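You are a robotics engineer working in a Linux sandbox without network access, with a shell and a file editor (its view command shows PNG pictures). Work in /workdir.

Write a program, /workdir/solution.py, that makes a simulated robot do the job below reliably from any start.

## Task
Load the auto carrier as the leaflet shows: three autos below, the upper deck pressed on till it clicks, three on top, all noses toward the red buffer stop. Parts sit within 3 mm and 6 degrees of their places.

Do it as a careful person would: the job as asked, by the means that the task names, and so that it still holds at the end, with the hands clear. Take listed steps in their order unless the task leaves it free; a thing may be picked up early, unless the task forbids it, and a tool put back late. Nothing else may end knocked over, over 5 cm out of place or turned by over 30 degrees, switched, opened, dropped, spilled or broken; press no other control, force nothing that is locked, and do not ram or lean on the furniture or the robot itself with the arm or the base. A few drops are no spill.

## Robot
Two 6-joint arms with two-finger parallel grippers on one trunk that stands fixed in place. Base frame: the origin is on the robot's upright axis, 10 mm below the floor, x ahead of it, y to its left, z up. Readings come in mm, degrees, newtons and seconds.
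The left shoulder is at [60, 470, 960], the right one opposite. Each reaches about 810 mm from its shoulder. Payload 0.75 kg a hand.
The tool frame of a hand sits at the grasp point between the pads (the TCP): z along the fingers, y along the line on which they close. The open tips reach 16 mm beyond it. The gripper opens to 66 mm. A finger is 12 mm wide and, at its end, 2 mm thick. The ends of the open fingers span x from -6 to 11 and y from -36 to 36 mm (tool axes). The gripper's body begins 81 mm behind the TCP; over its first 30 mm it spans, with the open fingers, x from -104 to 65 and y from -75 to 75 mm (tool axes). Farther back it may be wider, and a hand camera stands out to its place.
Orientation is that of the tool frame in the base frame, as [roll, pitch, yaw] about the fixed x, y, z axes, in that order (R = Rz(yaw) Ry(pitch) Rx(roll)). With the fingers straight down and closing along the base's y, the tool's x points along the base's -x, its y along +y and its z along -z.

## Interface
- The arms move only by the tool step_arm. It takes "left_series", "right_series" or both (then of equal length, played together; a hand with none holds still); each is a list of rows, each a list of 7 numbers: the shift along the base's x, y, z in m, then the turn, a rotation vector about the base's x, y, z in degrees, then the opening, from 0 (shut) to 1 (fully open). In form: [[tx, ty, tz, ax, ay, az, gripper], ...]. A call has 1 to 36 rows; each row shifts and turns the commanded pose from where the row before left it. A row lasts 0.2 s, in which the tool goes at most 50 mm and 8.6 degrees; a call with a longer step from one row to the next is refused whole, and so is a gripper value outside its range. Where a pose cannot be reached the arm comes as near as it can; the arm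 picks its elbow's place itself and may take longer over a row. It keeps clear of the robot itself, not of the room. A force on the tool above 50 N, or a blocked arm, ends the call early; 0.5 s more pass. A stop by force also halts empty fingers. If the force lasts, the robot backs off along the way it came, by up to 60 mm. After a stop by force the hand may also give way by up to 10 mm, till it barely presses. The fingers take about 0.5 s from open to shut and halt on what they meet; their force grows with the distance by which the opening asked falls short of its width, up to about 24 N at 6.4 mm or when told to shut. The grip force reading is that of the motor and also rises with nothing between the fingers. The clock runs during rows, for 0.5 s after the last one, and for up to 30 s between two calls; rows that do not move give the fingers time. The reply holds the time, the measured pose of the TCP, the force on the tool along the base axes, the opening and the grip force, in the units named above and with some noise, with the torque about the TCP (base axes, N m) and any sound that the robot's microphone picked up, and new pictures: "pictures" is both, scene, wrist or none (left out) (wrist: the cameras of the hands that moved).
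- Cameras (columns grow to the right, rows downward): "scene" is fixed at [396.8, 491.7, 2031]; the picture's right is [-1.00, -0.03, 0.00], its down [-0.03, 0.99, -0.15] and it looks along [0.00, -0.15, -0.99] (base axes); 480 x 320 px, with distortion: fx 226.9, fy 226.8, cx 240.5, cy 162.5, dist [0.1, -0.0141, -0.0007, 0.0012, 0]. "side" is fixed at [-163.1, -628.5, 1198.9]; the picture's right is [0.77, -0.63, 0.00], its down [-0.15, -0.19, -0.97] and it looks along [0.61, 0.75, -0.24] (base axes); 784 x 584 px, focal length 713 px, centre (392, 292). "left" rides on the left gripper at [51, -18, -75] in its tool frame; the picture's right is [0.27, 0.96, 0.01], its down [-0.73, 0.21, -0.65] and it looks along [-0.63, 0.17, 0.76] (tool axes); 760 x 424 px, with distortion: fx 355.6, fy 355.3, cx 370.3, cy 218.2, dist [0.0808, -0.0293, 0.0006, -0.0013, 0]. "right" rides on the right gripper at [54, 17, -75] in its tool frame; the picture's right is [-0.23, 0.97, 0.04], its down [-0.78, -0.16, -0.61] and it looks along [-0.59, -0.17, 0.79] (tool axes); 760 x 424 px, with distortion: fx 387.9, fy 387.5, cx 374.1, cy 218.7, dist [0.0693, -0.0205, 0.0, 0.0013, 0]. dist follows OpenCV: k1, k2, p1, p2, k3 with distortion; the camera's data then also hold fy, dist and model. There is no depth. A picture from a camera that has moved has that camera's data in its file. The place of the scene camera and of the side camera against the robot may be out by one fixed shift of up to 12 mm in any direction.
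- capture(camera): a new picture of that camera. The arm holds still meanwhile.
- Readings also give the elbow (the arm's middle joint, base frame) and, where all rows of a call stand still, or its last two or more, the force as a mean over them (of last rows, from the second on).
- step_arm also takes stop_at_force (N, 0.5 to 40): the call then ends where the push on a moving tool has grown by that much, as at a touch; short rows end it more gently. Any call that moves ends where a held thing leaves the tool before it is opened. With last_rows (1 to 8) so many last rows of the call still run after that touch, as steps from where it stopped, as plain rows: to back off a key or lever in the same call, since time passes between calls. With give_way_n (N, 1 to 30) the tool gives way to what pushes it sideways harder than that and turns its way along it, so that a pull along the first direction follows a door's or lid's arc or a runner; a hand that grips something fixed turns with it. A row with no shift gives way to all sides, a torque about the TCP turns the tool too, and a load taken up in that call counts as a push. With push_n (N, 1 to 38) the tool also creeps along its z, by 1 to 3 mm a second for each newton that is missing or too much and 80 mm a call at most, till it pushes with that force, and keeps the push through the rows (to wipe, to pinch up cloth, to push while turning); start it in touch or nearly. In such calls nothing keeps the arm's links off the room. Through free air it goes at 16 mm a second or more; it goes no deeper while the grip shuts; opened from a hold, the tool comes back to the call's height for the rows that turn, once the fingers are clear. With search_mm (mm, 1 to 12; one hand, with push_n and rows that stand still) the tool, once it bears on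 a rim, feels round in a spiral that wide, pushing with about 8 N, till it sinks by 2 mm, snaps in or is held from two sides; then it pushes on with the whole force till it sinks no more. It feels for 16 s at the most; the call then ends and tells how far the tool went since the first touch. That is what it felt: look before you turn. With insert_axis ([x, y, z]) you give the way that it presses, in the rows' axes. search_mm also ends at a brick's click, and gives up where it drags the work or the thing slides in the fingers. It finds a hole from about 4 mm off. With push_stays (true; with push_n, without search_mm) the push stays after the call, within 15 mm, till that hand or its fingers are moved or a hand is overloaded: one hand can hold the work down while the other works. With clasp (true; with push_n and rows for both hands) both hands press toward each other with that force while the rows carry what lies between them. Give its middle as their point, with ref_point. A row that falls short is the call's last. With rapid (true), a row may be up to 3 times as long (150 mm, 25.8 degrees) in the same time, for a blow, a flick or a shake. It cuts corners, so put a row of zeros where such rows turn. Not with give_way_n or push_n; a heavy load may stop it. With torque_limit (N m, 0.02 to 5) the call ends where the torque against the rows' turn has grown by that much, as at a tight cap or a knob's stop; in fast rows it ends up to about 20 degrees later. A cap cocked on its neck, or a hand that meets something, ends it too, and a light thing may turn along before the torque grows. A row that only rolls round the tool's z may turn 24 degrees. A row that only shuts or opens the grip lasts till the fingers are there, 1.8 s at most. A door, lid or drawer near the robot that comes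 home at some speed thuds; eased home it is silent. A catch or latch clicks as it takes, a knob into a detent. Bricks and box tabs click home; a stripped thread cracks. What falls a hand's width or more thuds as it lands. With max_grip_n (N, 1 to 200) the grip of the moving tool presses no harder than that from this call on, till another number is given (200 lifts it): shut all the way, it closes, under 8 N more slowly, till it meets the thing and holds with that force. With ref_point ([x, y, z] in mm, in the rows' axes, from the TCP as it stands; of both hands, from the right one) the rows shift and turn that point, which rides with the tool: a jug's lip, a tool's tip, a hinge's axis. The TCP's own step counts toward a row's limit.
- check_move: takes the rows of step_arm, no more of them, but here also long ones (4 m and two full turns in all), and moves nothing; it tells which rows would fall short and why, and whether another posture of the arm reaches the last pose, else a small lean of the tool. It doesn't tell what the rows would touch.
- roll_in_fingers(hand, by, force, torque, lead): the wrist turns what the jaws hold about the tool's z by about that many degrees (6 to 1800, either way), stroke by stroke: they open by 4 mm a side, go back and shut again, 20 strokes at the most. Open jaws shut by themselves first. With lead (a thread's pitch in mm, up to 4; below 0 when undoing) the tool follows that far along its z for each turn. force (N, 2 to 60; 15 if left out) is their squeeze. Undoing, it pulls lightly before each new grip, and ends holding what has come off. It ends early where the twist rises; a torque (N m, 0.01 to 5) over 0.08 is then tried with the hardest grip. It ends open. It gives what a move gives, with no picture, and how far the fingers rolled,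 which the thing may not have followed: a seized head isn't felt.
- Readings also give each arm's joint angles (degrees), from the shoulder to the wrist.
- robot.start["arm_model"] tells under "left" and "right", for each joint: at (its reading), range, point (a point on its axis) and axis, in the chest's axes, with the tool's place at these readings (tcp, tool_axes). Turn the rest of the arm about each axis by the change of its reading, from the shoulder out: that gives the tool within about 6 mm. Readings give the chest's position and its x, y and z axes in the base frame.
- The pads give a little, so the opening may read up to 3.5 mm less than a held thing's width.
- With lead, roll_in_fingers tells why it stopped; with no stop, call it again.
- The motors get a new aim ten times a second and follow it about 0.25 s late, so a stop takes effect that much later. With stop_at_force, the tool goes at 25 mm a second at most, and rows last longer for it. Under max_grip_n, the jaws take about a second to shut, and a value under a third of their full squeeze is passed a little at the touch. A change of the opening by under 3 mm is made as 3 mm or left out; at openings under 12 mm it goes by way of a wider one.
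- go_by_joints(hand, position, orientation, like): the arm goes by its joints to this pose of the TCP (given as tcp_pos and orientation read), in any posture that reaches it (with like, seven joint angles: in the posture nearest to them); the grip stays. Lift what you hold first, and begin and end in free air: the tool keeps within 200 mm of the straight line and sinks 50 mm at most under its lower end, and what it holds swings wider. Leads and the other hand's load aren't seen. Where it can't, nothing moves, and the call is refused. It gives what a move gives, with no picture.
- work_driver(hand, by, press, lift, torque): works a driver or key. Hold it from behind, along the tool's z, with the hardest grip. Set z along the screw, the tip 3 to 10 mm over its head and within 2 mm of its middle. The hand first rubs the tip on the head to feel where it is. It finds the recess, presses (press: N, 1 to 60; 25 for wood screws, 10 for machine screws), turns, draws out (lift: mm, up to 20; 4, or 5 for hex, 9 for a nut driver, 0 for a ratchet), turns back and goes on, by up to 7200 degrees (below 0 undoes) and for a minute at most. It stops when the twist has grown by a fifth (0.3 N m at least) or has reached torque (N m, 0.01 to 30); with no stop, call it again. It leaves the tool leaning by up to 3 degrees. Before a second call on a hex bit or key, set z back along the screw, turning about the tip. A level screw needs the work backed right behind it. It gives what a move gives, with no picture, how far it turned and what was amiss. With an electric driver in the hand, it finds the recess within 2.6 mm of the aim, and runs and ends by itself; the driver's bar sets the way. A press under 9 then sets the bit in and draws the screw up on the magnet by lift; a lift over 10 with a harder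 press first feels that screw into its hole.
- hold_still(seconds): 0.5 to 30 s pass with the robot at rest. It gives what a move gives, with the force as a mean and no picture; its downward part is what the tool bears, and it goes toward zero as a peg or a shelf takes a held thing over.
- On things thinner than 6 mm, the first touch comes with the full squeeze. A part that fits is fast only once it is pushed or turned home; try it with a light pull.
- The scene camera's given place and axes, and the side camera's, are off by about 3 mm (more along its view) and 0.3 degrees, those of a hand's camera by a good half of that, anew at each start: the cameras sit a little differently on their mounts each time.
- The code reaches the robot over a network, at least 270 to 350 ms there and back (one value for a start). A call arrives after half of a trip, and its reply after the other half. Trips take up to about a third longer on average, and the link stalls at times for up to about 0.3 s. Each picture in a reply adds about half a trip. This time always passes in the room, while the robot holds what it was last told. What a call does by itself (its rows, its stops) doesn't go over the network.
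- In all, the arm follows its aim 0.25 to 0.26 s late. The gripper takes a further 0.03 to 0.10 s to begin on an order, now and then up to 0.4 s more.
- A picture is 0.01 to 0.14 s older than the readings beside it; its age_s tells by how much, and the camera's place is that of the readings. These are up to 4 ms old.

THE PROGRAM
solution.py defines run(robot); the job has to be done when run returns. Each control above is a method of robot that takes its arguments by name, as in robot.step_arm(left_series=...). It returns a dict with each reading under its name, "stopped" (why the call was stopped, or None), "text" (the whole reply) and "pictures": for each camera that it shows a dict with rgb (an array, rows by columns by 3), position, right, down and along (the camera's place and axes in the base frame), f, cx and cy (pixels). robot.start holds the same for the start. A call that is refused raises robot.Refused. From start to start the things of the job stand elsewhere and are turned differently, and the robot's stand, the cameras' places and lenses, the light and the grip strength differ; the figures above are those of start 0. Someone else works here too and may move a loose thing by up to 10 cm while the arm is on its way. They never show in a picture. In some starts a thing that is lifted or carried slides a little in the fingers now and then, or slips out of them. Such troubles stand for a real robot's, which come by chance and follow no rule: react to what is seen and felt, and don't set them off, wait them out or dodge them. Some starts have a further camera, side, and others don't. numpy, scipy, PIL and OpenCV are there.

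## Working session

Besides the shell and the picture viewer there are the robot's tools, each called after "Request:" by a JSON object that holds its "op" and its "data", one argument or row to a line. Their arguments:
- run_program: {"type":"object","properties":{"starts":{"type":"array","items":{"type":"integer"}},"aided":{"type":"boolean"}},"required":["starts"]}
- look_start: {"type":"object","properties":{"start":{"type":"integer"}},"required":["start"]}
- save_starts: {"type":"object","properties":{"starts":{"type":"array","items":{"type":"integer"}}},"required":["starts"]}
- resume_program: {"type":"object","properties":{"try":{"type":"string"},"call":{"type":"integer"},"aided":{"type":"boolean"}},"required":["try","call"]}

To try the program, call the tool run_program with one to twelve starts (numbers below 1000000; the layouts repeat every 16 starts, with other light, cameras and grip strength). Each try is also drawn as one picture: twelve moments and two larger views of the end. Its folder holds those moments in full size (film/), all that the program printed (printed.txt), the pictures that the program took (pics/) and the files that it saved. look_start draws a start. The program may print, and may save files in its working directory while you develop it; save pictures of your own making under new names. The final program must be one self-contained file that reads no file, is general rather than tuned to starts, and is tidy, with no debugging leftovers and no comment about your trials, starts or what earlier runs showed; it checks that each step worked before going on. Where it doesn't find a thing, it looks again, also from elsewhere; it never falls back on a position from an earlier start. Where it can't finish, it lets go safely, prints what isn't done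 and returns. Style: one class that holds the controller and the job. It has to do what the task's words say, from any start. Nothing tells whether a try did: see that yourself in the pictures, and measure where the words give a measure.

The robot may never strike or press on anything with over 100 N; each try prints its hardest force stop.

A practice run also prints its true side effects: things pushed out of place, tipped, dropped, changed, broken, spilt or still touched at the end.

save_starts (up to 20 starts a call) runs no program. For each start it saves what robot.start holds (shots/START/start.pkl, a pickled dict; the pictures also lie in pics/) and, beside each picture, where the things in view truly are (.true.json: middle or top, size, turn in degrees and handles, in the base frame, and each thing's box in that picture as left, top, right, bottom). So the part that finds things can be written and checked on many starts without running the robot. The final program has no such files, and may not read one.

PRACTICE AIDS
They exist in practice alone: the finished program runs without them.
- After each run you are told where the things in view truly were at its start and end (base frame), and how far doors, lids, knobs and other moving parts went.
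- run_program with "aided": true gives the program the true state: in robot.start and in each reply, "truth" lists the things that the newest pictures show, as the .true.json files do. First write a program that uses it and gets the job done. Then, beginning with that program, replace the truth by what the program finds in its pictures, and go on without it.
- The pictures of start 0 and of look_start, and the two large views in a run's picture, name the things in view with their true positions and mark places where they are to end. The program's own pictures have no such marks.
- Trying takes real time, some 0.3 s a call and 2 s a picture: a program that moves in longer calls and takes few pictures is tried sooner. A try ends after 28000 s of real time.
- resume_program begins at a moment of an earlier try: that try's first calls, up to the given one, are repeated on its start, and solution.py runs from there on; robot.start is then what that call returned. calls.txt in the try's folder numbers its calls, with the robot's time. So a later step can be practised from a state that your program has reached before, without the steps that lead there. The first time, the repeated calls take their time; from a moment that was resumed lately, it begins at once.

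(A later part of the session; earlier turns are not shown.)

```bash
cd /workdir; cat dev/geom.py dev/models.py dev/arms.py
```

```text
from functools import cache
from itertools import permutations, product
from types import SimpleNamespace as Record

import cv2
import numpy as np
from scipy.spatial import ConvexHull
from scipy.spatial.transform import Rotation

# ---- BEGIN
# ----------------------------------------------------------------- poses

def pose(place=(0, 0, 0), turn=(0, 0, 0)):
    """The 4x4 pose with this place and this rotation vector (degrees)."""
    T = np.eye(4)
    T[:3, :3] = cv2.Rodrigues(np.radians(np.array(turn, float)))[0]
    T[:3, 3] = place
    return T


def shift(x=0.0, y=0.0, z=0.0):
    return pose(place=(x, y, z))


def turn(x=0.0, y=0.0, z=0.0):
    return pose(turn=(x, y, z))


def inv(T):
    return np.linalg.inv(T)


def apply(T, points):
    return np.asarray(points, float) @ T[:3, :3].T + T[:3, 3]


def twist(T):
    """A pose as six numbers: its place and its rotation vector."""
    return np.append(T[:3, 3], np.degrees(cv2.Rodrigues(T[:3, :3])[0]))


def gap(A, B):
    """The shift and the turn, both in base axes, that lead from pose A to pose B."""
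    return np.append(B[:3, 3] - A[:3, 3], np.degrees(cv2.Rodrigues(B[:3, :3] @ A[:3, :3].T)[0]))


def moved(T, step):
    """The pose T after a shift and a turn that are given in base axes."""
    return pose(T[:3, 3] + step[:3], step[3:]) @ scaled(T, 0)


def scaled(T, factor):
    """The same pose with its place in other units."""
    T = T.copy()
    T[:3, 3] *= factor
    return T


def slid(T, eye, height):
    """The pose T, shifted along the line of sight from an eye to this height."""
    ray = eye - T[:3, 3]
    return shift(*ray * (height - T[2, 3]) / ray[2]) @ T


def lever(reach):
    """The 6x6 matrix that carries a small shift and turn over to a point this far away."""
    x, y, z = np.radians(reach)
    A = np.eye(6)
    A[:3, 3:] = [[0, z, -y], [-z, 0, x], [y, -x, 0]]
    return A


def axes(T):
    """The 6x6 matrix that turns a shift and turn from a pose's own axes into the outer ones."""
    A = np.zeros((6, 6))
    A[:3, :3] = A[3:, 3:] = T[:3, :3]
    return A


def heading(T):
    return np.degrees(np.arctan2(T[1, 0], T[0, 0]))


def facing(T, like):
    """The pose T, turned end for end if that brings its heading nearer to another's."""
    return T if T[:3, 0] @ like[:3, 0] > 0 else T @ turn(z=180)


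def tilt(T):
    return np.degrees(np.arccos(np.clip(T[2, 2], -1, 1)))


def side_of(T):
    """The quarter turn by which a pose is most nearly rolled over about its length."""
    return 90 * round(np.degrees(np.arctan2(T[2, 1], T[2, 2])) / 90)


def norm(v):
    return np.linalg.norm(v, axis=-1)
from vision import *
# ---- BEGIN
# ------------------------------------------- the parts, at nominal size

AUTOS = {"red": "coupe", "white": "coupe", "teal": "wagon", "orange": "wagon",
         "yellow": "pickup", "blue": "van"}
BAYS = (-72, 0, 72)
DECK_FLOOR = 22.5


def title(name):
    return f"{name} {AUTOS[name]}" if name in AUTOS else name


def bay_solids(z):
    """The chocks and rails of three bays on a floor at this height."""
    solids = []
    for x in BAYS:
        for side in (1, -1):
            chock = [(19.4, 0), (21.4, 2.3), (23.9, 2.3), (23.9, 0)]
            rail = [(11.4, 0), (12.8, 3.8), (13.0, 0)]
            solids += [("chock", across(*[(x + side * a, 11.4, z + h) for a, h in chock])),
                       ("chock", [(x + end * 21.6, side * y, z + h) for end in (1, -1) for y, h in rail])]
    return solids


def carrier_solids():
    """The carrier on its plinth: origin in the middle of its floor, x toward the buffer stop."""
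    solids = [("oxide", slab(0, 0, 118.1, 18.3, -2.7, -0.7)), ("floor", slab(0, 0, 117.1, 17.0, -1, 0)),
              ("plinth", slab(0, 0, 150, 34.8, -32.0, -19.1)), ("buffer", slab(131.3, 0, 1.7, 14.0, -6.8, 1.4))]
    for side in (1, -1):
        strut = [(131.0, 2.6), (133.0, 2.6), (145.5, -13.2), (133.0, -13.2)]
        solids.append(("buffer", [(x, side * y, z) for y in (7.4, 10.1) for x, z in strut]))
        solids += [("oxide", slab(end * 108, side * 14.4, 3.4, 3.4, 0, 4.2)) for end in (1, -1)]
    return solids + bay_solids(0)


def deck_solids():
    """The upper deck: origin under its middle, level with its feet."""
    solids = [("floor", slab(0, 0, 113.9, 15.5, DECK_FLOOR - 1, DECK_FLOOR))]
    for side in (1, -1):
        solids.append(("sill", slab(0, side * 16.3, 113.9, 0.8, 16.9, 26.0)))
        solids += [("sill", slab(x, side * 14.4, 1.4, 1.4, 0.0, 20)) for x in (-108, -36, 36, 108)]
    return solids + bay_solids(DECK_FLOOR)


def auto_solids(paint):
    """An auto: origin on the ground between its wheels, x toward its nose."""
    kind = AUTOS[paint]
    back, roof_back, roof_front, front = {
        "coupe": (-24.6, -9.6, 3.9, 9.0), "wagon": (-26.7, -24.6, 5.8, 11.0),
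        "pickup": (-4.6, -4.1, 6.9, 11.0), "van": (-27.2, -25.8, 6.2, 11.0)}[kind]
    flank, belt, roof = 10.7, 9.7, 8.7
    low, waist, top = 3.1, 11.3, 16.1

    def section(x, height):
        return (x, flank, low), (x, flank, 8.0), (x, belt, height)

    def window(corners, inward):
        return "glass", [np.add(c, np.multiply(inward, k / 10)) for c in corners for k in (-1, 1)]

    nose = [(27.8, 8.2, 4.0), (27.8, 8.2, 10.6), *section(25.6, 10.8), *section(11, waist)]
    solids = [(paint, across((back, belt, waist), (roof_back, roof, top),
                             (roof_front, roof, top), (front, belt, waist))),
              window(across((front, belt - 1, waist), (roof_front, roof - 1, top)), (-1, 0, -1))]
    if kind != "van":
        solids.append(window(across((back, belt - 1, waist), (roof_back, roof - 1, top)), (1, 0, -1)))
    if kind == "wagon":
        solids.append(("white", slab(-9.4, 0, 15.2, 8.9, top - 1 / 4, top + 1 / 4)))
    if kind == "pickup":
        solids += [(paint, across(*nose, *section(back, waist))), ("load bed", slab(-15.5, 0, 11, 9.2, 4, 7.4)),
                   (paint, slab(-27.1, 0, 0.7, 9.6, low, 11.0))]
        solids += [(paint, slab(-15.5, side * 9.9, 11, 0.7, low, 11.0)) for side in (1, -1)]
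    else:
        solids.append((paint, across(*nose, *section(-26.8, waist), (-28.0, 9.0, low), (-28.0, 9.0, 10.0))))
    foot, head = (-2.0, -2.0) if kind == "van" else (back + 1.5, roof_back + 1.0)
    pane = [(foot, belt, waist), (head, roof, top), (roof_front - 1, roof, top), (front - 1, belt, waist)]
    rim = np.radians(np.arange(15, 360, 30))
    for side in (1, -1):
        solids.append(window([(x, side * y, z) for x, y, z in pane], (0, -side, 0)))
        for axle in (17, -17):
            for colour, radius, out in (("tyre", 4.1, 1), ("white", 2.8, 2)):
                solids.append((colour, [(axle + radius * np.cos(a), side * y, 4.3 + radius * np.sin(a))
                                        for a in rim for y in (7 + out, flank + out / 10)]))
    return solids


BODIES = {"carrier": shape(carrier_solids()), "deck": shape(deck_solids()),
          **{name: shape(auto_solids(name)) for name in AUTOS}}
from leaflet import *
# ---- BEGIN
# ------------------------------------------------------------------ arms

JOINTS = [0, 1, 3, 4, 5, 6]
OPEN = 66.0
TIP = np.array([3.0, 0.0, 16.1])
WRIST = 200.0
REACH = 588.0
FINGER = [[(8.0, 0.0, 16.1), (-2.0, 0.0, 16.1), (8.0, 1.8, 16.1), (-2.0, 1.8, 16.1)],
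          [(14.9, 2.4, -8.9), (-10.6, 2.4, -8.9), (13.0, 12.9, -8.9), (-8.8, 12.9, -8.9)],
          [(24, 5, -42), (-22, 5, -42), (19, 36, -46), (-19, 36, -46)],
          [(15, 1, -100), (-15, 1, -100), (19, 44, -100), (-19, 44, -100)]]
GRIPPER = [across((25, 60, -81), (-25, 60, -81), (40, 70, -130), (-40, 70, -130), (45, 45, -240), (-45, 45, -240)),
           across((66, 42, -61), (70, 42, -90), (25, 42, -70), (45, 42, -130)),
           across((-106, 24, -102), (-60, 24, -93), (-106, 24, -140), (-30, 24, -140))]


def fingers(opening):
    """Both fingers in the tool's frame, piece by piece from the tips on."""
    return Record(solids=[np.array([(x, side * (opening / 2 + y), z) for x, y, z in near + far])
                          for near, far in zip(FINGER, FINGER[1:]) for side in (1, -1)])


@cache
def bulk(name, size):
    """The room that a part of this scale takes up, or a hand with this opening."""
    if name == "hand":
        blocks = GRIPPER + fingers(size).solids
    elif name == "carrier":
        blocks = size * np.array([slab(0, 0, 150, 35, -33, -19), slab(0, 0, 135, 18.3, -19, 0)])
    else:
        x, y, z = size * np.abs(BODIES[name].spots).max(0)
        blocks = [slab(0, 0, x, y, 0, min(z, size * DECK_FLOOR))]
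    return shape([("tyre", block) for block in blocks])


def distance(one, A, other, B):
    """About how far apart two bodies are at these poses; below zero where they overlap."""
    def outside(points, body):
        return np.maximum.reduceat(points @ body.planes[:, :3].T + body.planes[:, 3], body.first, axis=1).min()

    T = inv(B) @ A
    return min(outside(apply(T, one.spots[::3]), other), outside(apply(inv(T), other.spots[::3]), one))


def tips(T):
    return apply(T, TIP)


def hand_pose(place, yaw=0.0, lean=0.0):
    """The tool's pose with its fingertips here. Leaning turns the camera toward straight down."""
    return pose(place, (0, 0, yaw)) @ turn(y=180 + lean) @ shift(*-TIP)


def read_pose(reply, hand):
    T = shift(*reply[hand + "_tcp_pos"])
    T[:3, :3] = Rotation.from_euler("xyz", reply[hand + "_orientation"], degrees=True).as_matrix()
    return T


def frame(place, directions):
    """The pose with this place and, nearly, these three axes."""
    return pose(place, Rotation.from_matrix(np.transpose(directions)).as_rotvec(degrees=True))


def camera_pose(picture):
    return frame(picture["position"], [picture["right"], picture["down"], picture["along"]])


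def new_arm(hand, start):
    """An arm's geometry and state.

    offsets and mount_errors tell how the true joints and the true camera differ from their
    readings. play holds what lies between a command and the readings that it leads to: a fixed
    shift, a fixed turn, each joint's sag and each joint's dead band.
    """
    model = start["arm_model"][hand]
    chest = frame(start["chest position"], start["chest axes"])
    points = apply(chest, model["point"])[JOINTS]
    directions = np.array(model["axis"])[JOINTS] @ chest[:3, :3].T
    directions /= norm(directions)[:, None]
    screws = np.zeros((6, 4, 4))
    screws[:, :3, :3] = np.cross(np.eye(3), directions[:, None])
    screws[:, :3, 3] = np.cross(points, directions)
    home = np.array(model["at"])[JOINTS]
    tool = read_pose(start, hand)
    mount = inv(tool) @ camera_pose(start["pictures"][hand])
    return Record(hand=hand, points=points, directions=directions, screws=screws, home=home,
                  limits=np.array(model["range"])[JOINTS], tool=chest @ frame(model["tcp"], model["tool_axes"]),
                  mount=mount, true_mount=mount, mount_errors=[], offsets=np.zeros(6), joints=home, command=tool,
                  play=np.array([0, 0, 8, 0, 0, 0, 0, 1.1, 0.2, 0, 0.2, 0, 0.3, 0.7, 0.4, 0.15, 0.06, 0.38]),
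                  play_doubt=np.diag(np.square([2, 2, 5, 1, 1, 1, 0.1, 0.15, 0.7, 0.2, 0.3, 0.2,
                                                0.06, 0.14, 0.08, 0.03, 0.01, 0.08])),
                  opening=OPEN, width=start[hand + "_gripper_width"], held=None, hold=None, parked=False)


def forward(arm, joints):
    """The tool's pose at these joint angles, and its shift and turn for a degree of each joint."""
    angles = np.radians(joints - arm.home)[:, None, None]
    chain = np.eye(4) + np.sin(angles) * arm.screws + (1 - np.cos(angles)) * arm.screws @ arm.screws
    for i in range(1, 6):
        chain[i] = chain[i - 1] @ chain[i]
    T = chain[5] @ arm.tool
    directions = np.einsum("nij,nj->ni", chain[:, :3, :3], arm.directions)
    points = np.einsum("nij,nj->ni", chain[:, :3, :3], arm.points) + chain[:, :3, 3]
    return T, np.hstack([np.radians(np.cross(directions, T[:3, 3] - points)), directions]).T


def backward(arm, T, joints):
    """The joint angles, near the given ones, that bring the tool nearest to a pose."""
    for _ in range(25):
        now, J = forward(arm, joints)
        step = np.linalg.solve(J.T @ J + 1e-3 * np.eye(6), J.T @ gap(now, T))
        size = np.abs(step).max()
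        joints = joints + step * 20 / max(size, 20)
        if size < 0.02:
            break
    return joints


def stretch(arm, T):
    """How far the wrist is from the shoulder."""
    return norm(apply(T, (0, 0, -WRIST)) - arm.points[1])


def raised(arm, T, height):
    """The pose T with the fingertips at least this high, drawn toward the shoulder as far as it must be."""
    T = shift(z=max(height - tips(T)[2], 0)) @ T
    x, y, z = apply(T, (0, 0, -WRIST)) - arm.points[1]
    excess = max(1 - np.sqrt(max(REACH ** 2 - z ** 2, 0)) / np.hypot(x, y), 0)
    return shift(-excess * x, -excess * y) @ T


def posture(arm, T, margin=0):
    """The joint angles for a pose, with the elbow up and the wrist bent down; None if there are none."""
    if not 250 < stretch(arm, T) < REACH + 10 - 3 * margin:
        return None
    x, y, _ = apply(T, (0, 0, -WRIST)) - arm.points[1]
    swing = np.degrees(np.arctan2(y, x)) * arm.directions[0, 2]
    joints = backward(arm, T, np.array([swing, 25, 75, 0, 80, (swing + heading(T)) % 360 - 180]))
    joints = (joints + 180) % 360 - 180
    inside = np.all((joints > arm.limits[:, 0] + 2 + margin) & (joints < arm.limits[:, 1] - 2 - margin))
    bent = joints[4] > 10 + 3 * margin and abs(joints[3]) < 90 - 3 * margin
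    if inside and bent and norm(gap(forward(arm, joints)[0], T)) < 0.1:
        return joints
    return None


def between(arm, first, last, pace):
    """Joint angles along the tool's straight way from one posture to another, without the first."""
    a, b = forward(arm, first)[0][:3, 3], forward(arm, last)[0][:3, 3]
    count = 1 + int(max(norm(b - a) / pace, np.abs(last - first).max() / 7))
    way = []
    for part in np.arange(1, count) / count:
        joints = first + part * (last - first)
        T = forward(arm, joints)[0]
        T[:3, 3] = a + part * (b - a)
        way.append(backward(arm, T, joints) if stretch(arm, T) < REACH + 10 else joints)
    return way + [last]


def loading(arm, joints):
    """How much of its usual sag and dead band each joint has: the shoulder's grow as the arm reaches out."""
    wrist = apply(forward(arm, joints)[0], (0, 0, -WRIST)) - arm.points[1]
    return np.array([1, 0.2 + norm(wrist[:2]) / 500, 1, 1, 1, 1])


def command_for(arm, joints, sense):
    """The command after which the joints rest at these readings, if each comes from this side."""
    T = forward(arm, joints + loading(arm, joints) * (sense * arm.play[12:] - arm.play[6:12]))[0]
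    return shift(*-arm.play[:3]) @ T @ turn(*-arm.play[3:6])


def learn_play(arm, went, travel):
    """A Kalman step on an arm's play, from where the last command has left the joints."""
    T, J = forward(arm, arm.joints)
    back, load = inv(J), loading(arm, arm.joints)
    band = load * arm.play[12:]
    lag = back @ gap(command_for(arm, arm.joints, 0), arm.command)
    strain, moving = np.clip(lag / band, -1, 1), np.minimum(3 * np.abs(went), 1)
    sense = moving * np.sign(went) + 0.9 * (1 - moving) * strain
    stuck = 1 - np.maximum(moving, 0.8 * strain ** 2)
    surprise = sense * band - lag
    H = np.hstack([back[:, :3], back[:, 3:] @ T[:3, :3], np.diag(load), -np.diag(sense * load)])
    noise = np.diag(np.square([0.11, 0.3, 0.14, 0.14, 0.27, 0.1]) + 1.3 * stuck * band ** 2)
    noise += back * np.repeat([2.5, 0.2], 3) @ back.T
    drift = np.square([0.02, 0.075, 0.04, 0.075, 0.055, 0.05]) * min(travel / 30 + 0.02, 2)
    P = arm.play_doubt + np.diag(np.r_[np.repeat([0.45, 0.001], 3), drift, np.zeros(6)])
    if surprise @ np.linalg.solve(H @ P @ H.T + noise, surprise) > 20:
        P[:6, :6] += np.diag(np.square([10, 10, 10, 2, 2, 2]))
    gain = P @ H.T @ inv(H @ P @ H.T + noise)
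    arm.play = arm.play + gain @ surprise
    arm.play[12:] = np.maximum(arm.play[12:], 0.03)
    arm.play_doubt = P - gain @ H @ P


def learn_mount(arm, view):
    """Find how the camera truly sits on its hand, from where a picture shows the open fingertips."""
    ends = shape([("tyre", corners) for corners in fingers(arm.width).solids[:2]])
    found = fit(view, ends, inv(arm.mount), (2, 2, 2.5, 0.15, 0.15, 0.15), view.clear, (26, 14, 6, 3, 3))
    arm.mount_errors.append(twist(inv(found.pose @ arm.mount)))
    error = np.median(arm.mount_errors, 0)
    arm.true_mount = arm.mount @ pose(error[:3], error[3:])


def true_camera(arm, joints):
    """The hand camera's true pose at these joint readings, with the tool's pose and Jacobian."""
    tool, J = forward(arm, joints + arm.offsets)
    return tool @ arm.true_mount, tool, J
```

```bash
cd /workdir; cat dev/vision.py; cat tools/build.py tools/tap.py
```

```text
from geom import *
# ---- BEGIN
# ---------------------------------------------------------------- shapes

PAINT = {
    "red": (140, 30, 22), "orange": (180, 90, 22), "yellow": (180, 142, 26),
    "teal": (32, 98, 90), "blue": (32, 54, 115), "white": (180, 172, 156),
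    "glass": (26, 29, 30), "tyre": (20, 18, 16), "load bed": (98, 66, 36),
    "chock": (145, 112, 28), "floor": (84, 75, 64), "sill": (140, 133, 123),
    "oxide": (72, 28, 20), "buffer": (110, 21, 16), "plinth": (50, 30, 20),
}


def slab(x, y, half_length, half_width, bottom, top):
    """The corners of an upright box."""
    return [(x + a * half_length, y + b * half_width, z) for a in (1, -1) for b in (1, -1) for z in (bottom, top)]


def across(*points):
    """These corners together with their mirror images on the other flank."""
    return [(x, side * y, z) for x, y, z in points for side in (1, -1)]


def shape(solids):
    """A body made of convex solids, each given as (paint, corners)."""
    planes, first, spots, ways = [], [], [], []
    for _, corners in solids:
        hull = ConvexHull(corners)
        first.append(len(planes))
        planes.extend(np.unique(hull.equations.round(5), axis=0))
        for i, k in np.ndindex(hull.neighbors.shape):
            j = hull.neighbors[i, k]
            if i < j and hull.equations[i, :3] @ hull.equations[j, :3] < 0.999:
                a, b = hull.points[np.delete(hull.simplices[i], k)]
                length = norm(b - a)
                count = int(min(length / 1.4, 4 * np.sqrt(length)))
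                spots += [a + (b - a) * (n + 0.5) / count for n in range(count)]
                ways += [(b - a) / length] * count
    return Record(solids=[np.array(c, float) for _, c in solids],
                  paints=np.array([list(PAINT).index(p) for p, _ in solids]),
                  planes=np.array(planes), first=np.array(first),
                  spots=np.array(spots), ways=np.array(ways))


def lying(body, side):
    """A body's pose, rolled over by the angle side, in a level frame on the ground under its middle."""
    _, y, z = apply(turn(x=side), body.spots).T
    return shift(0, -(y.min() + y.max()) / 2, -z.min() if side else 0) @ turn(x=side)


def cast(body, eye, rays):
    """For each ray from the eye: where it meets the body (in ray lengths) and on which paint."""
    room = -(body.planes[:, :3] @ eye + body.planes[:, 3]).astype(np.float32)
    slope = body.planes[:, :3].astype(np.float32) @ rays.T.astype(np.float32)
    reach = room[:, None] / (slope + 1e-12)
    depth, paint = np.full(len(rays), np.inf), np.full(len(rays), -1)
    for a, b, colour in zip(body.first, [*body.first[1:], None], body.paints):
        enter = np.where(slope[a:b] < 0, reach[a:b], -np.inf).max(0)
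        leave = np.where(slope[a:b] < 0, np.inf, reach[a:b]).min(0)
        hit = (enter < leave) & (enter < depth) & (enter > 0)
        depth[hit], paint[hit] = enter[hit], colour
    return depth, paint


# -------------------------------------------------------------- pictures

def tone(rgb):
    """Colours as two hue axes and a damped brightness, so that shade changes them little."""
    rgb = np.asarray(rgb, np.float32)
    light = norm(rgb)[..., None] + 25
    hues = np.float32([[1.3, -1.3, 0], [0.55, 0.55, -1.1]])
    return np.concatenate([np.log(rgb + light / 5 + 8) @ hues.T, 0.33 * np.log(light)], -1)


TONES = tone(list(PAINT.values()))
STRESS = np.float32([1, 1, 1.7])


def likeness(tones, paint):
    """How much these tones look like a paint, from 0 to 1. Strong and dark hues vary the most."""
    aim = TONES[paint]
    spread = 0.13 + 0.2 * norm(aim[:2]) + max(1.6 - aim[2], 0)
    return np.exp(-0.5 * np.square((tones - aim) / np.float32([spread, spread, 0.14])).sum(-1))


def develop(picture):
    """A picture freed of lens distortion, with its lens matrix."""
    K = np.array([[picture["f"], 0, picture["cx"] - 0.5],
                  [0, picture.get("fy", picture["f"]), picture["cy"] - 0.5], [0, 0, 1]])
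    rgb = np.asarray(picture["rgb"], np.float32)
    size = rgb.shape[1::-1]
    lens = np.array(picture.get("dist", np.zeros(5)), float)
    u, v = cv2.initUndistortRectifyMap(K, lens, None, K, size, cv2.CV_32F)
    rgb = cv2.remap(rgb, u, v, cv2.INTER_LINEAR, borderMode=cv2.BORDER_REPLICATE)
    clear = (u > 1) & (v > 1) & (u < size[0] - 2) & (v < size[1] - 2)
    return Record(rgb=rgb, smooth=cv2.GaussianBlur(rgb, (3, 3), 0.7), K=K, clear=clear.astype(np.uint8))


def project(view, points):
    """Pixels of points that are given in the camera's frame."""
    p = points @ view.K.T
    return p[..., :2] / np.maximum(p[..., 2:], 1.0)


def sample(image, pixels):
    """The image's values at these pixels (rows by columns by 2); zero outside it."""
    return cv2.remap(image, pixels.astype(np.float32), None, cv2.INTER_LINEAR)


def outline(view, body, T, margin=0):
    """The mask of the pixels that a body covers."""
    mask = np.zeros(view.clear.shape, np.uint8)
    for corners in body.solids:
        pixels = np.clip(project(view, apply(T, corners)), -2e4, 2e4)
        cv2.fillConvexPoly(mask, cv2.convexHull(pixels.round().astype(np.int32)), 1)
    return cv2.dilate(mask, np.ones((2 * margin + 1,) * 2, np.uint8))


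def showing(view, body, T):
    """What part of a body lies in the picture and is not hidden by the fingers."""
    return sample(view.clear, project(view, apply(T, body.spots))[None]).mean()


def visible_edges(view, body, T, clear):
    """The body's edge points at which one paint meets another, or the background, in this view."""
    spots = apply(T, body.spots)
    keep = (spots[:, 2] > 10) & (sample(clear, project(view, spots)[None])[0] > 0)
    spots, ways = body.spots[keep], body.ways[keep]
    eye = inv(T)[:3, 3]
    rays = spots - eye
    aside = np.cross(rays, ways)
    facing = norm(aside) / norm(rays)
    aside *= (0.6 / view.K[0, 0] / np.maximum(facing, 1e-6))[:, None]
    depth, paint = cast(body, eye, np.r_[rays - aside, rays + aside])
    depth, paint = depth.reshape(2, -1), paint.reshape(2, -1)
    behind = (1 - depth.min(0)) * norm(rays)
    good = (paint[0] != paint[1]) & (np.abs(behind) < 2.0) & (facing > 0.25)
    return Record(spots=spots[good], ways=ways[good], paints=paint[:, good], index=np.flatnonzero(keep)[good])


def edge_matches(view, edges, T, clear, reach):
    """Across each edge point: where the picture has edges, and how well their colours suit it."""
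    spots = apply(T, edges.spots)
    pixels = project(view, spots)
    along = project(view, apply(T, edges.spots + edges.ways)) - pixels
    weight = np.minimum(norm(along) / 2, 1)
    along /= norm(along)[:, None]
    normal = np.c_[-along[:, 1], along[:, 0]]
    steps = np.arange(-reach - 2, reach + 2.1, 0.5)
    lines = pixels[:, None] + steps[:, None] * normal[:, None]
    rgb = sum(sample(view.rgb, lines + k * along[:, None]) for k in (-1.2, 0, 1.2)) / 3
    seen = sample(clear, lines) > 0
    slope = norm(rgb[:, 4:] + rgb[:, 3:-1] - rgb[:, 1:-3] - rgb[:, :-4])
    low, mid, high = slope[:, 1:-3], slope[:, 2:-2], slope[:, 3:-1]
    peak = (mid > low) & (mid >= high) & (mid > 10) & seen[:, :-8] & seen[:, 8:]
    offset = steps[4:-4] + 0.25 * (high - low) / np.maximum(2 * mid - low - high, 1e-3) * peak
    tones = tone(rgb)
    known = edges.paints >= 0
    apart = norm(tones - TONES[edges.paints][:, :, None])
    both = known.all(0)
    apart = np.where(both[:, None], apart, np.minimum(apart, 1.0) * known[:, :, None])
    contrast = np.where(both, norm(TONES[edges.paints[0]] - TONES[edges.paints[1]]), 0.25)
    side = (apart[0] - apart[1]) / contrast[:, None]
    sharp = mid / np.maximum(cv2.dilate(slope, np.ones((1, 9)))[:, 2:-2], 1)
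    suit = np.clip(side[:, 8:] - side[:, :-8], 0, 1) * peak * sharp
    pull = normal @ view.K[:2, :2] / spots[:, 2:]
    pull = np.c_[pull, -(pull * spots[:, :2]).sum(1) / spots[:, 2]] @ T[:3, :3]
    jacobian = np.c_[pull, np.radians(np.cross(edges.spots, pull))]
    return Record(offset=offset, suit=suit, weight=weight, jacobian=jacobian, pixels=pixels, normal=normal)


def fit(view, body, guess, doubt, clear, reaches=(10, 5, 3), start=None):
    """Lay a body's edges on the picture's, near a guessed pose in the camera's frame.

    doubt gives how far off the guess may be, along and about the body's axes. The result has
    the pose, the share of the visible edges that were met, and the information on the pose.
    """
    T = guess if start is None else start
    prior = np.diag(1 / np.square(doubt, dtype=float))
    for reach in reaches:
        edges = visible_edges(view, body, T, clear)
        if len(edges.spots) < 12:
            return Record(pose=T, share=0.0, count=0, info=np.zeros((6, 6)))
        match = edge_matches(view, edges, T, clear, reach)
        J, drift, step = match.jacobian, twist(inv(guess) @ T), np.zeros(6)
        for width in np.geomspace(reach / 2, max(reach / 6, 0.6), 8):
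            miss = match.offset - (J @ step)[:, None]
            votes = match.suit ** 2 * np.exp(-0.5 * (miss / width) ** 2)
            total = votes.sum(1)
            aim = (votes * match.offset).sum(1) / (total + 1e-9)
            weight = match.weight * total / (total + 0.15) / (1 + width ** 2)
            info = J.T @ (J * weight[:, None])
            step = np.linalg.solve(info + prior, J.T @ (weight * aim) - prior @ drift)
        T = T @ pose(step[:3], step[3:])
    miss = match.offset - (J @ step)[:, None]
    met = (np.minimum(2 * match.suit, 1) * np.exp(-0.5 * miss ** 2)).max(1)
    return Record(pose=T, share=np.average(met, weights=match.weight), count=met @ match.weight, info=info,
                  dbg=(edges, match, aim, weight, step, met),  #DEV
                  )


def rays_through(view, T, columns, rows):
    """The eye and the rays through these pixels, in the frame of a body at pose T."""
    return inv(T)[:3, 3], np.c_[columns, rows, np.ones(len(rows))] @ inv(view.K).T @ T[:3, :3]


def agreement(view, body, T, clear):
    """How well the picture has the body's paints where they belong, from 0 to 1."""
    rows, columns = np.nonzero(outline(view, body, T) & clear)
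    if len(rows) < 50:
        return 0.0
    some = np.random.default_rng(0).integers(len(rows), size=600)
    paints = cast(body, *rays_through(view, T, columns[some], rows[some]))[1]
    tones, paints = tone(view.smooth[rows[some], columns[some]])[paints >= 0], paints[paints >= 0]
    if not len(paints):
        return 0.0
    tones -= np.clip(np.median(tones - TONES[paints], 0), (-0.06, -0.12, -0.25), (0.06, 0.12, 0.1))
    kinds, counts = np.unique(paints, return_counts=True)
    likes = np.array([likeness(tones[paints == paint], paint).mean() for paint in kinds])
    return np.prod((likes + 0.02) ** (counts / counts.sum()))


def plan_view(view, centre, radius, cell):
    """A square grid of points in a level plane, and their pixels."""
    steps = np.arange(-radius, radius, cell)
    grid = centre + np.stack(np.meshgrid(steps, steps, [0]), -1)[:, :, 0]
    return grid, project(view, apply(inv(view.pose), grid))


def likely_poses(view, body, centre, radius, scale, count, side):
    """The poses around a centre at which the picture's paints and edges lie most as a body's do.

    The body stands upright, or lies rolled over by the angle side.
    """
    half = np.abs(body.spots).max(0)
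    cell, pitch = (1.8, 12) if half[0] < 60 else (3.0, 3)
    size = 2 * int(norm(half) / cell) + 3
    steps = (np.arange(2 * size) - size + 0.5) * cell / 2
    x, y = np.meshgrid(steps, steps)
    rest = lying(body, side)
    near = np.abs(y) < norm(half[1:])
    depth, paints = cast(body, apply(inv(rest), (0, 0, 1e4)),
                         np.c_[x[near], y[near], np.full(near.sum(), -1e4)] @ rest[:3, :3])
    top = scale * 1e4 * (1 - np.percentile(depth[paints >= 0], 30))
    grid, pixels = plan_view(view, centre + (0, 0, top), radius, scale * cell / 2)
    tones, seen = tone(sample(view.smooth, pixels)), cv2.erode(sample(view.clear, pixels), np.ones((3, 3)))
    kinds, counts = np.unique(paints[paints >= 0], return_counts=True)
    stencils = np.zeros((*x.shape, len(kinds)), np.float32)
    stencils[near] = paints[:, None] == kinds
    likes = np.dstack([likeness(tones, paint) - 0.25 for paint in kinds])
    layers = cv2.split(halved(np.dstack([likes, grain(tones * STRESS * 14)]) * seen[..., None]))
    yaws, scores = np.arange(0, 360, pitch), []
    for yaw in yaws:
        turned = cv2.warpAffine(stencils, cv2.getRotationMatrix2D((size - 0.5,) * 2, -float(yaw), 1), x.shape)
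        lines = grain(3 * turned)
        pattern = halved(np.dstack([turned / np.sqrt(counts) / np.sqrt(counts).sum(),
                                    0.4 * lines / np.square(lines).sum()]))
        scores.append(sum(cv2.filter2D(layer, -1, part, borderType=cv2.BORDER_CONSTANT)
                          for layer, part in zip(layers, cv2.split(pattern))))
    score, best, places = np.max(scores, 0), np.argmax(scores, 0), halved(grid) - (0, 0, top)
    poses, least = [], max(0.5 * score.max(), 0.05)
    while len(poses) < count and score.max() > least:
        at = np.unravel_index(score.argmax(), score.shape)
        poses.append(pose(places[at], (0, 0, yaws[best[at]])) @ scaled(rest, scale))
        score[norm(places - places[at]) < 15] = 0
    return poses


def grain(image):
    """Where an image has edges, the cosine and sine of twice their direction."""
    x, y = cv2.Sobel(image, -1, 1, 0) / 4, cv2.Sobel(image, -1, 0, 1) / 4
    field = np.dstack([(x * x - y * y).sum(2), 2 * (x * y).sum(2)]) / (1 + (x * x + y * y).sum(2, keepdims=True))
    return cv2.GaussianBlur(field, (0, 0), 0.8)


def halved(image):
    return cv2.resize(image, None, fx=0.5, fy=0.5, interpolation=cv2.INTER_AREA)
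# build.py final | dev [extra.py] [out]
import sys,re
def build(mode,extra=None):
    rd=lambda f:open('/workdir/'+f).read()
    head=rd('dev/head.py') if __import__('os').path.exists('/workdir/dev/head.py') else ''
    parts=[head+rd('dev/geom.py').split('# ---- BEGIN\n')[0].rstrip()]
    for f in ['geom','vision','models','leaflet','arms','job']:
        try: parts.append(rd(f'dev/{f}.py').split('# ---- BEGIN\n')[1].rstrip())
        except FileNotFoundError: pass
    s='\n\n\n'.join(parts)+'\n'
    if mode=='final': return ''.join(l for l in s.splitlines(True) if not l.rstrip().endswith('#DEV'))
    s+=rd('tools/tap.py')
    s+=rd(extra) if extra else '\nmain = run\n'
    return s+'\ndef run(robot): tapped(robot, main)\n'
if __name__=='__main__':
    open('/workdir/solution.py','w').write(build(sys.argv[1],*sys.argv[2:3]))
# ---- BEGIN
import pickle, time, traceback
NOTES = []
TAP = Record(calls=[], views=None)
np.set_printoptions(suppress=True, precision=2, linewidth=220)
def note(*a):
    NOTES.append('%d ' % len(TAP.calls) + ' '.join('%.2f' % x if isinstance(x, (float, np.floating)) else str(x) for x in a))
def shot(view):
    view.call = len(TAP.calls)
    if TAP.views is not None: TAP.views.append(view)
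def packed(reply):
    out = dict(reply); out['pictures'] = {}
    for k, v in (reply.get('pictures') or {}).items():
        j = cv2.imencode('.jpg', np.asarray(v['rgb'])[..., ::-1], [cv2.IMWRITE_JPEG_QUALITY, 96, cv2.IMWRITE_JPEG_SAMPLING_FACTOR, cv2.IMWRITE_JPEG_SAMPLING_FACTOR_444])[1]
        out['pictures'][k] = dict(v, rgb=j)
    return out
def unpacked(reply):
    return dict(reply, pictures={k: dict(v, rgb=np.ascontiguousarray(cv2.imdecode(v['rgb'], 1)[..., ::-1])) for k, v in reply['pictures'].items()})
class Tap:
    def __init__(s, robot):
        s.r = robot; s.Refused = robot.Refused; TAP.calls.clear(); NOTES.clear()
        s.first = packed(robot.start); s.start = unpacked(s.first)
    def __getattr__(s, name):
        def call(**kw):
            rep = packed(getattr(s.r, name)(**kw)); rep['call'] = (name, kw); TAP.calls.append(rep)
            return unpacked(rep)
        return call
def tapped(robot, main):
    t = Tap(robot); t0 = time.time(); c0 = time.process_time()
    try: main(t)
    except Exception: print(traceback.format_exc()[-900:]); note(traceback.format_exc())
    finally:
        pickle.dump([t.first] + TAP.calls, open('log.pkl', 'wb')); open('notes.txt', 'w').write('\n'.join(NOTES) + '\n')
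        print('calls', len(TAP.calls), 'pics', sum(bool(c['pictures']) for c in TAP.calls), 'real %.0f cpu %.0f' % (time.time() - t0, time.process_time() - c0))
```

```bash
cd /workdir; cat tools/ed.py tools/p1.py tools/sv.py tools/resume.py tools/keep.py tools/n.sh; sed -n 1,60p tools/util.py; cat exp/all.py; cat tools/rel.py tools/hist.py
```

```text
class Ed:
    def __init__(s,p): s.p='/workdir/'+p;s.s=open(s.p).read()
    def __enter__(s): return s
    def __exit__(s,t,*a):
        if t is None: open(s.p,'w').write(s.s)
    def rep(s,a,b):
        assert s.s.count(a)==1,(s.s.count(a),a)
        s.s=s.s.replace(a,b)
    def between(s,a,b,new):
        assert s.s.count(a)==1,(s.s.count(a),a)
        i=s.s.index(a);k=s.s.index(b,i) if b else len(s.s);s.s=s.s[:i]+new+s.s[k:]
from stand import *
for s in range(16):
    j=layout(s)
    j.fixtures["clutter"] = CLUTTER, facing(j.things["deck"].pose, turn(z=90))
    C=j.things['carrier'].pose;CC=[C,C@turn(z=180)]
    f=lambda p:p and '%.1f %s off %d lean %d o%d'%(p[0].cost,(round(np.degrees(p[0].grip[2,1])),int(p[0].roll)),tips(p[0].grip)[0],np.degrees(np.arcsin(p[0].grip[2,0])).round(),p[0].opening)
    t=time.time();a=j.plan(j.left,'deck',j.takes(j.left,'deck'),CC);b=j.plan_handover();c=None
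    autos=''.join(str(min(int((j.takes(j.right,n)+[Record(cost=9)])[0].cost),9)) for n in AUTOS)
    if b:
        r=j.right;B=b[0];d=distance(bulk('hand',47),B.poses[0]@B.grip,*j.stand)
        r.held='deck';r.hold=inv(B.grip);H=B.poses[1]@turn(x=B.roll);r.joints=posture(r,H@B.grip);j.put('deck',H)
        c=j.plan(j.left,'deck',j.takes(j.left,'deck'),CC)
    print(s,autos,f(a),'|',f(b),b and (round(d),round(H[2,3]-j.table)),'|',f(c),'%.1fs'%(time.time()-t))
# surveyed(run): the current code's survey, fed with an earlier try's pictures
import sys; sys.path.insert(0,'/workdir/tools')
from off import *
def view_at(j,L,i):
    h=list(L[i]['pictures'])[0]
    j.take_readings(next(r for r in L[i::-1] if 'left_tcp_pos' in r));return feed(j,L[i],h)
def surveyed(run):
    L=load('runs/'+run);j=mkjob(L[0]);txt=open(f'runs/{run}/notes.txt').read().splitlines()
    calls={h:[int(l.split()[0]) for l in txt if ' survey ' in l and h in L[int(l.split()[0])]['pictures']] for h in('left','right')}
    class Out(Exception): pass
    def survey(arm,names,centre,orig=j.survey):
        got=[]
        def look(arm,point,away,taken):
            if not calls[arm.hand]: raise Out
            taken.append(view_at(j,L,calls[arm.hand].pop(0)));got.append(taken[-1]);return taken[-1]
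        j.look=look
        try: return orig(arm,names,centre)
        except Out: return got
    j.survey=survey;j.fence_leaflet=lambda:None;j.survey_table()
    del j.survey,j.look,j.fence_leaflet
    return j,L
def cached(run):
    f=f'/tmp/sv_{run}.pkl'
    if not os.path.exists(f):
        j,L=surveyed(run);pickle.dump({k:v for k,v in j.__dict__.items() if k!='robot'},open(f,'wb'));return j,L
    L=load('runs/'+run);j=mkjob(L[0]);j.__dict__.update(pickle.load(open(f,'rb')));return j,L
def one(run):
    j,L=cached(run);t=truth(L[:30]);s=t['carrier']['size'][0]/300
    E=np.array([np.r_[th.pose[:2,3]-t[n]['centre'][:2],th.pose[2,3]-t[n]['centre'][2]-s*{'carrier':15.2,'deck':-13.1}.get(n,-8.2)] for n,th in j.things.items()])
    mis=[x.misfit for st in j.stays for x in st.sightings]
    return f"{run} scale {j.scale-s:.3f} table {j.table-t['board of autos']['foot_top_z'][0]:.1f} carrier {E[0]} others {E[1:].mean(0)} {E[1:].std(0)} misfit {np.percentile(mis,(50,90))} off {j.left.offsets}"
if __name__=='__main__':
    from multiprocessing import Pool
    os.system('rm -f /tmp/sv_*')
    for x in Pool(2).map(one,sys.argv[1:],1): print(x)
# resume.py exp.py RUN:call [RUN:call ...] : dev build whose restored(robot) gives the job as it was after that call
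import sys; sys.path.insert(0,'/workdir/tools')
from replay import *
import base64,zlib,build,replay as RP
from multiprocessing import Pool
def state(a):
    run,call=a.split(':');call=int(call);f=f'/tmp/state_{run}_{call}.pkl'
    if not os.path.exists(f):
        spec=importlib.util.spec_from_file_location('S',f'runs/{run}/solution.py');S=importlib.util.module_from_spec(spec);spec.loader.exec_module(S)
        L=load('runs/'+run);keep={};S.TAP.calls.append(L[0])
        class R(Replay):
            def __getattr__(s,name):
                if s.i==call-1: keep.update({x.hand:(x.command.copy(),x.opening) for x in S.TAP.job.arms})
                return Replay.__getattr__(s,name)
        try: S.main(R(L,call))
        except End: pass
        j=S.TAP.job
        if not L[call]['stopped']:
            for x in j.arms: x.command,x.opening=keep[x.hand]
        pickle.dump((L[call]['left_tcp_pos'],{k:v for k,v in j.__dict__.items() if k not in('robot','rough')}),open(f,'wb'))
    return pickle.load(open(f,'rb'))
st=Pool(2).map(state,sys.argv[2:],1)
s=build.build('dev',sys.argv[1])
s+='''
def restored(robot):
    import base64, zlib
    states = pickle.loads(zlib.decompress(base64.b64decode(%r)))
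    j = AutoLoader.__new__(AutoLoader); TAP.job = j
    j.__dict__.update(min(states, key=lambda s: norm(np.subtract(s[0], robot.start['left_tcp_pos'])))[1]); j.robot = robot
    return j
'''%base64.b64encode(zlib.compress(pickle.dumps(st))).decode()
open('solution.py','w').write(s)
# keep.py RUN [upto]: replay and cache the views with their fits
import sys; sys.path.insert(0,'/workdir/tools')
from replay import *
def views_of(run,upto=9999):
    f=f'/tmp/views_{run}.pkl'
    if not os.path.exists(f):
        S,j,views,L=replay('runs/'+run,upto)
        pickle.dump({v.call:Record(rgb=v.rgb.astype(np.uint8),K=v.K,clear=v.clear,pose=v.pose,fits=v.fits) for v in views},open(f,'wb'))
    return pickle.load(open(f,'rb'))
#!/bin/bash
# n.sh run from to [grep -v pattern]
awk -v a=$2 -v b=$3 '$1>=a && $1<=b' /workdir/runs/$1/notes.txt | grep -Ev "${4:-^$}" | sed 's/  */ /g' | cut -c1-150
import sys,time,json,os,pickle,re,glob
sys.path[:0]=['/workdir/tools','/workdir/dev']
from models import *
from logs import load
from mont import mont
from lay import things
np.set_printoptions(suppress=True,precision=2,linewidth=220)
def short(n): return {'auto carrier':'carrier','upper deck':'deck'}.get(n, n.split()[0] if n.split()[0] in AUTOS and ' model ' in n else None)
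def true_pose(t,s):
    n=short(t['name'])
    return shift(*t['centre'][:2],t['centre'][2]+{'carrier':12.5,'deck':-13}.get(n,-8.2)*s)@turn(z=t['yaw'])
def cam_pose(c):
    T=np.eye(4);T[:3,:3]=Rotation.from_matrix(np.c_[c['right'],c['down'],c['along']]).as_matrix();T[:3,3]=c['position'];return T
def toolT(r,h):
    T=np.eye(4);T[:3,:3]=Rotation.from_euler('xyz',r[h+'_orientation'],degrees=True).as_matrix();T[:3,3]=r[h+'_tcp_pos'];return T
def draw(view,res,k=2,crop=True,gain=1.4):
    im=cv2.resize(np.clip(view.rgb[...,::-1]*gain,0,255).astype(np.uint8),None,fx=k,fy=k,interpolation=cv2.INTER_CUBIC)
    A=[]
    for r in (res if isinstance(res,list) else [res]):
        if not hasattr(r,'dbg'): continue
        e,m,aim,w,st,met=r.dbg
        px=(project(view,apply(r.pose,e.spots))+.5)*k-.5;A.append(px)
        for p,g in zip(px,met): cv2.circle(im,(int(round(p[0])),int(round(p[1]))),1 if k>1 else 0,(0,255,0) if g>.5 else (255,0,255),-1)
    if crop and A:
        A=np.vstack(A);a=np.maximum(A.min(0)-15,0).astype(int);b=(A.max(0)+15).astype(int);im=im[a[1]:b[1],a[0]:b[0]].copy()
    return im
def label(im,t):
    im=np.ascontiguousarray(im)
    for k,l in enumerate(str(t).split('\n')):
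        cv2.putText(im,l,(4,16+16*k),0,.5,(0,0,0),3);cv2.putText(im,l,(4,16+16*k),0,.5,(255,255,255),1)
    return im
def print(*a):
    note('PRINT', *a)
    if not str(a[0]).startswith('Setback'): __import__('builtins').print(*a)
def main(robot):
    TAP.job = j = AutoLoader(robot)
    j.work()
# rel.py RUN: at each 'seated?' note, the true offset of the part from its seat
import sys,pickle,numpy as np,re
for run in sys.argv[1:]:
  L=pickle.load(open(f'/workdir/runs/{run}/log.pkl','rb'));print('==',run)
  def at(i,n):
    for r in L[i::-1]:
        for t in r.get('truth') or []:
            if t['name'].startswith(n): return t
  for l in open(f'/workdir/runs/{run}/notes.txt'):
    w=l.split()
    if len(w)>2 and w[1]=='seated?':
        i=int(w[0]);c=at(i,'auto carrier');t=at(i,'upper deck' if w[2]=='deck' else w[2]+' model');s=c['size'][0]/300
        a=np.radians(c['yaw']);d=np.subtract(t['centre'],c['centre']);x=d[0]*np.cos(a)+d[1]*np.sin(a);y=-d[0]*np.sin(a)+d[1]*np.cos(a)
        x-=72*s*round(x/72/s);z=d[2]-s*(25.5 if w[2]=='deck' else 20.7);z-=22.5*s*(z>12)
        m=[float(v) for v in re.findall(r'-?\d+\.\d*',l)]
        if max(abs(m[0])/1.6,abs(m[1])/1.2,abs(m[3])/4,abs(m[4])/(1.2 if w[2]=='deck' else 3),abs(m[5])/(.55 if w[2]=='deck' else 3))>1 or t['tilt']>1:
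            print(i,w[2],' '.join('%.1f'%v for v in m[:2]+m[3:]),'| true %.1f %.1f %.1f yaw %d tilt %d'%(x,y,z,(t['yaw']-c['yaw']+90)%180-90,t['tilt']))
# hist.py RUN [from to]: true moves of things over a try
import sys,pickle,numpy as np
L=pickle.load(open(f'/workdir/runs/{sys.argv[1]}/log.pkl','rb'))
a,b=(int(x) for x in sys.argv[2:4]) if len(sys.argv)>3 else (0,9999)
last={}
for i,r in enumerate(L):
    for t in r.get('truth') or []:
        if 'yaw' not in t: continue
        v=np.r_[t['centre'],t['yaw'],t['tilt']]
        n=t['name']
        if n in last and np.abs(v-last[n]).max()>float(sys.argv[4] if len(sys.argv)>4 else 2):
            if a<=i<=b: print(i,n,last[n].astype(int).tolist(),'->',v.astype(int).tolist())
            last[n]=v
        last.setdefault(n,v)
```

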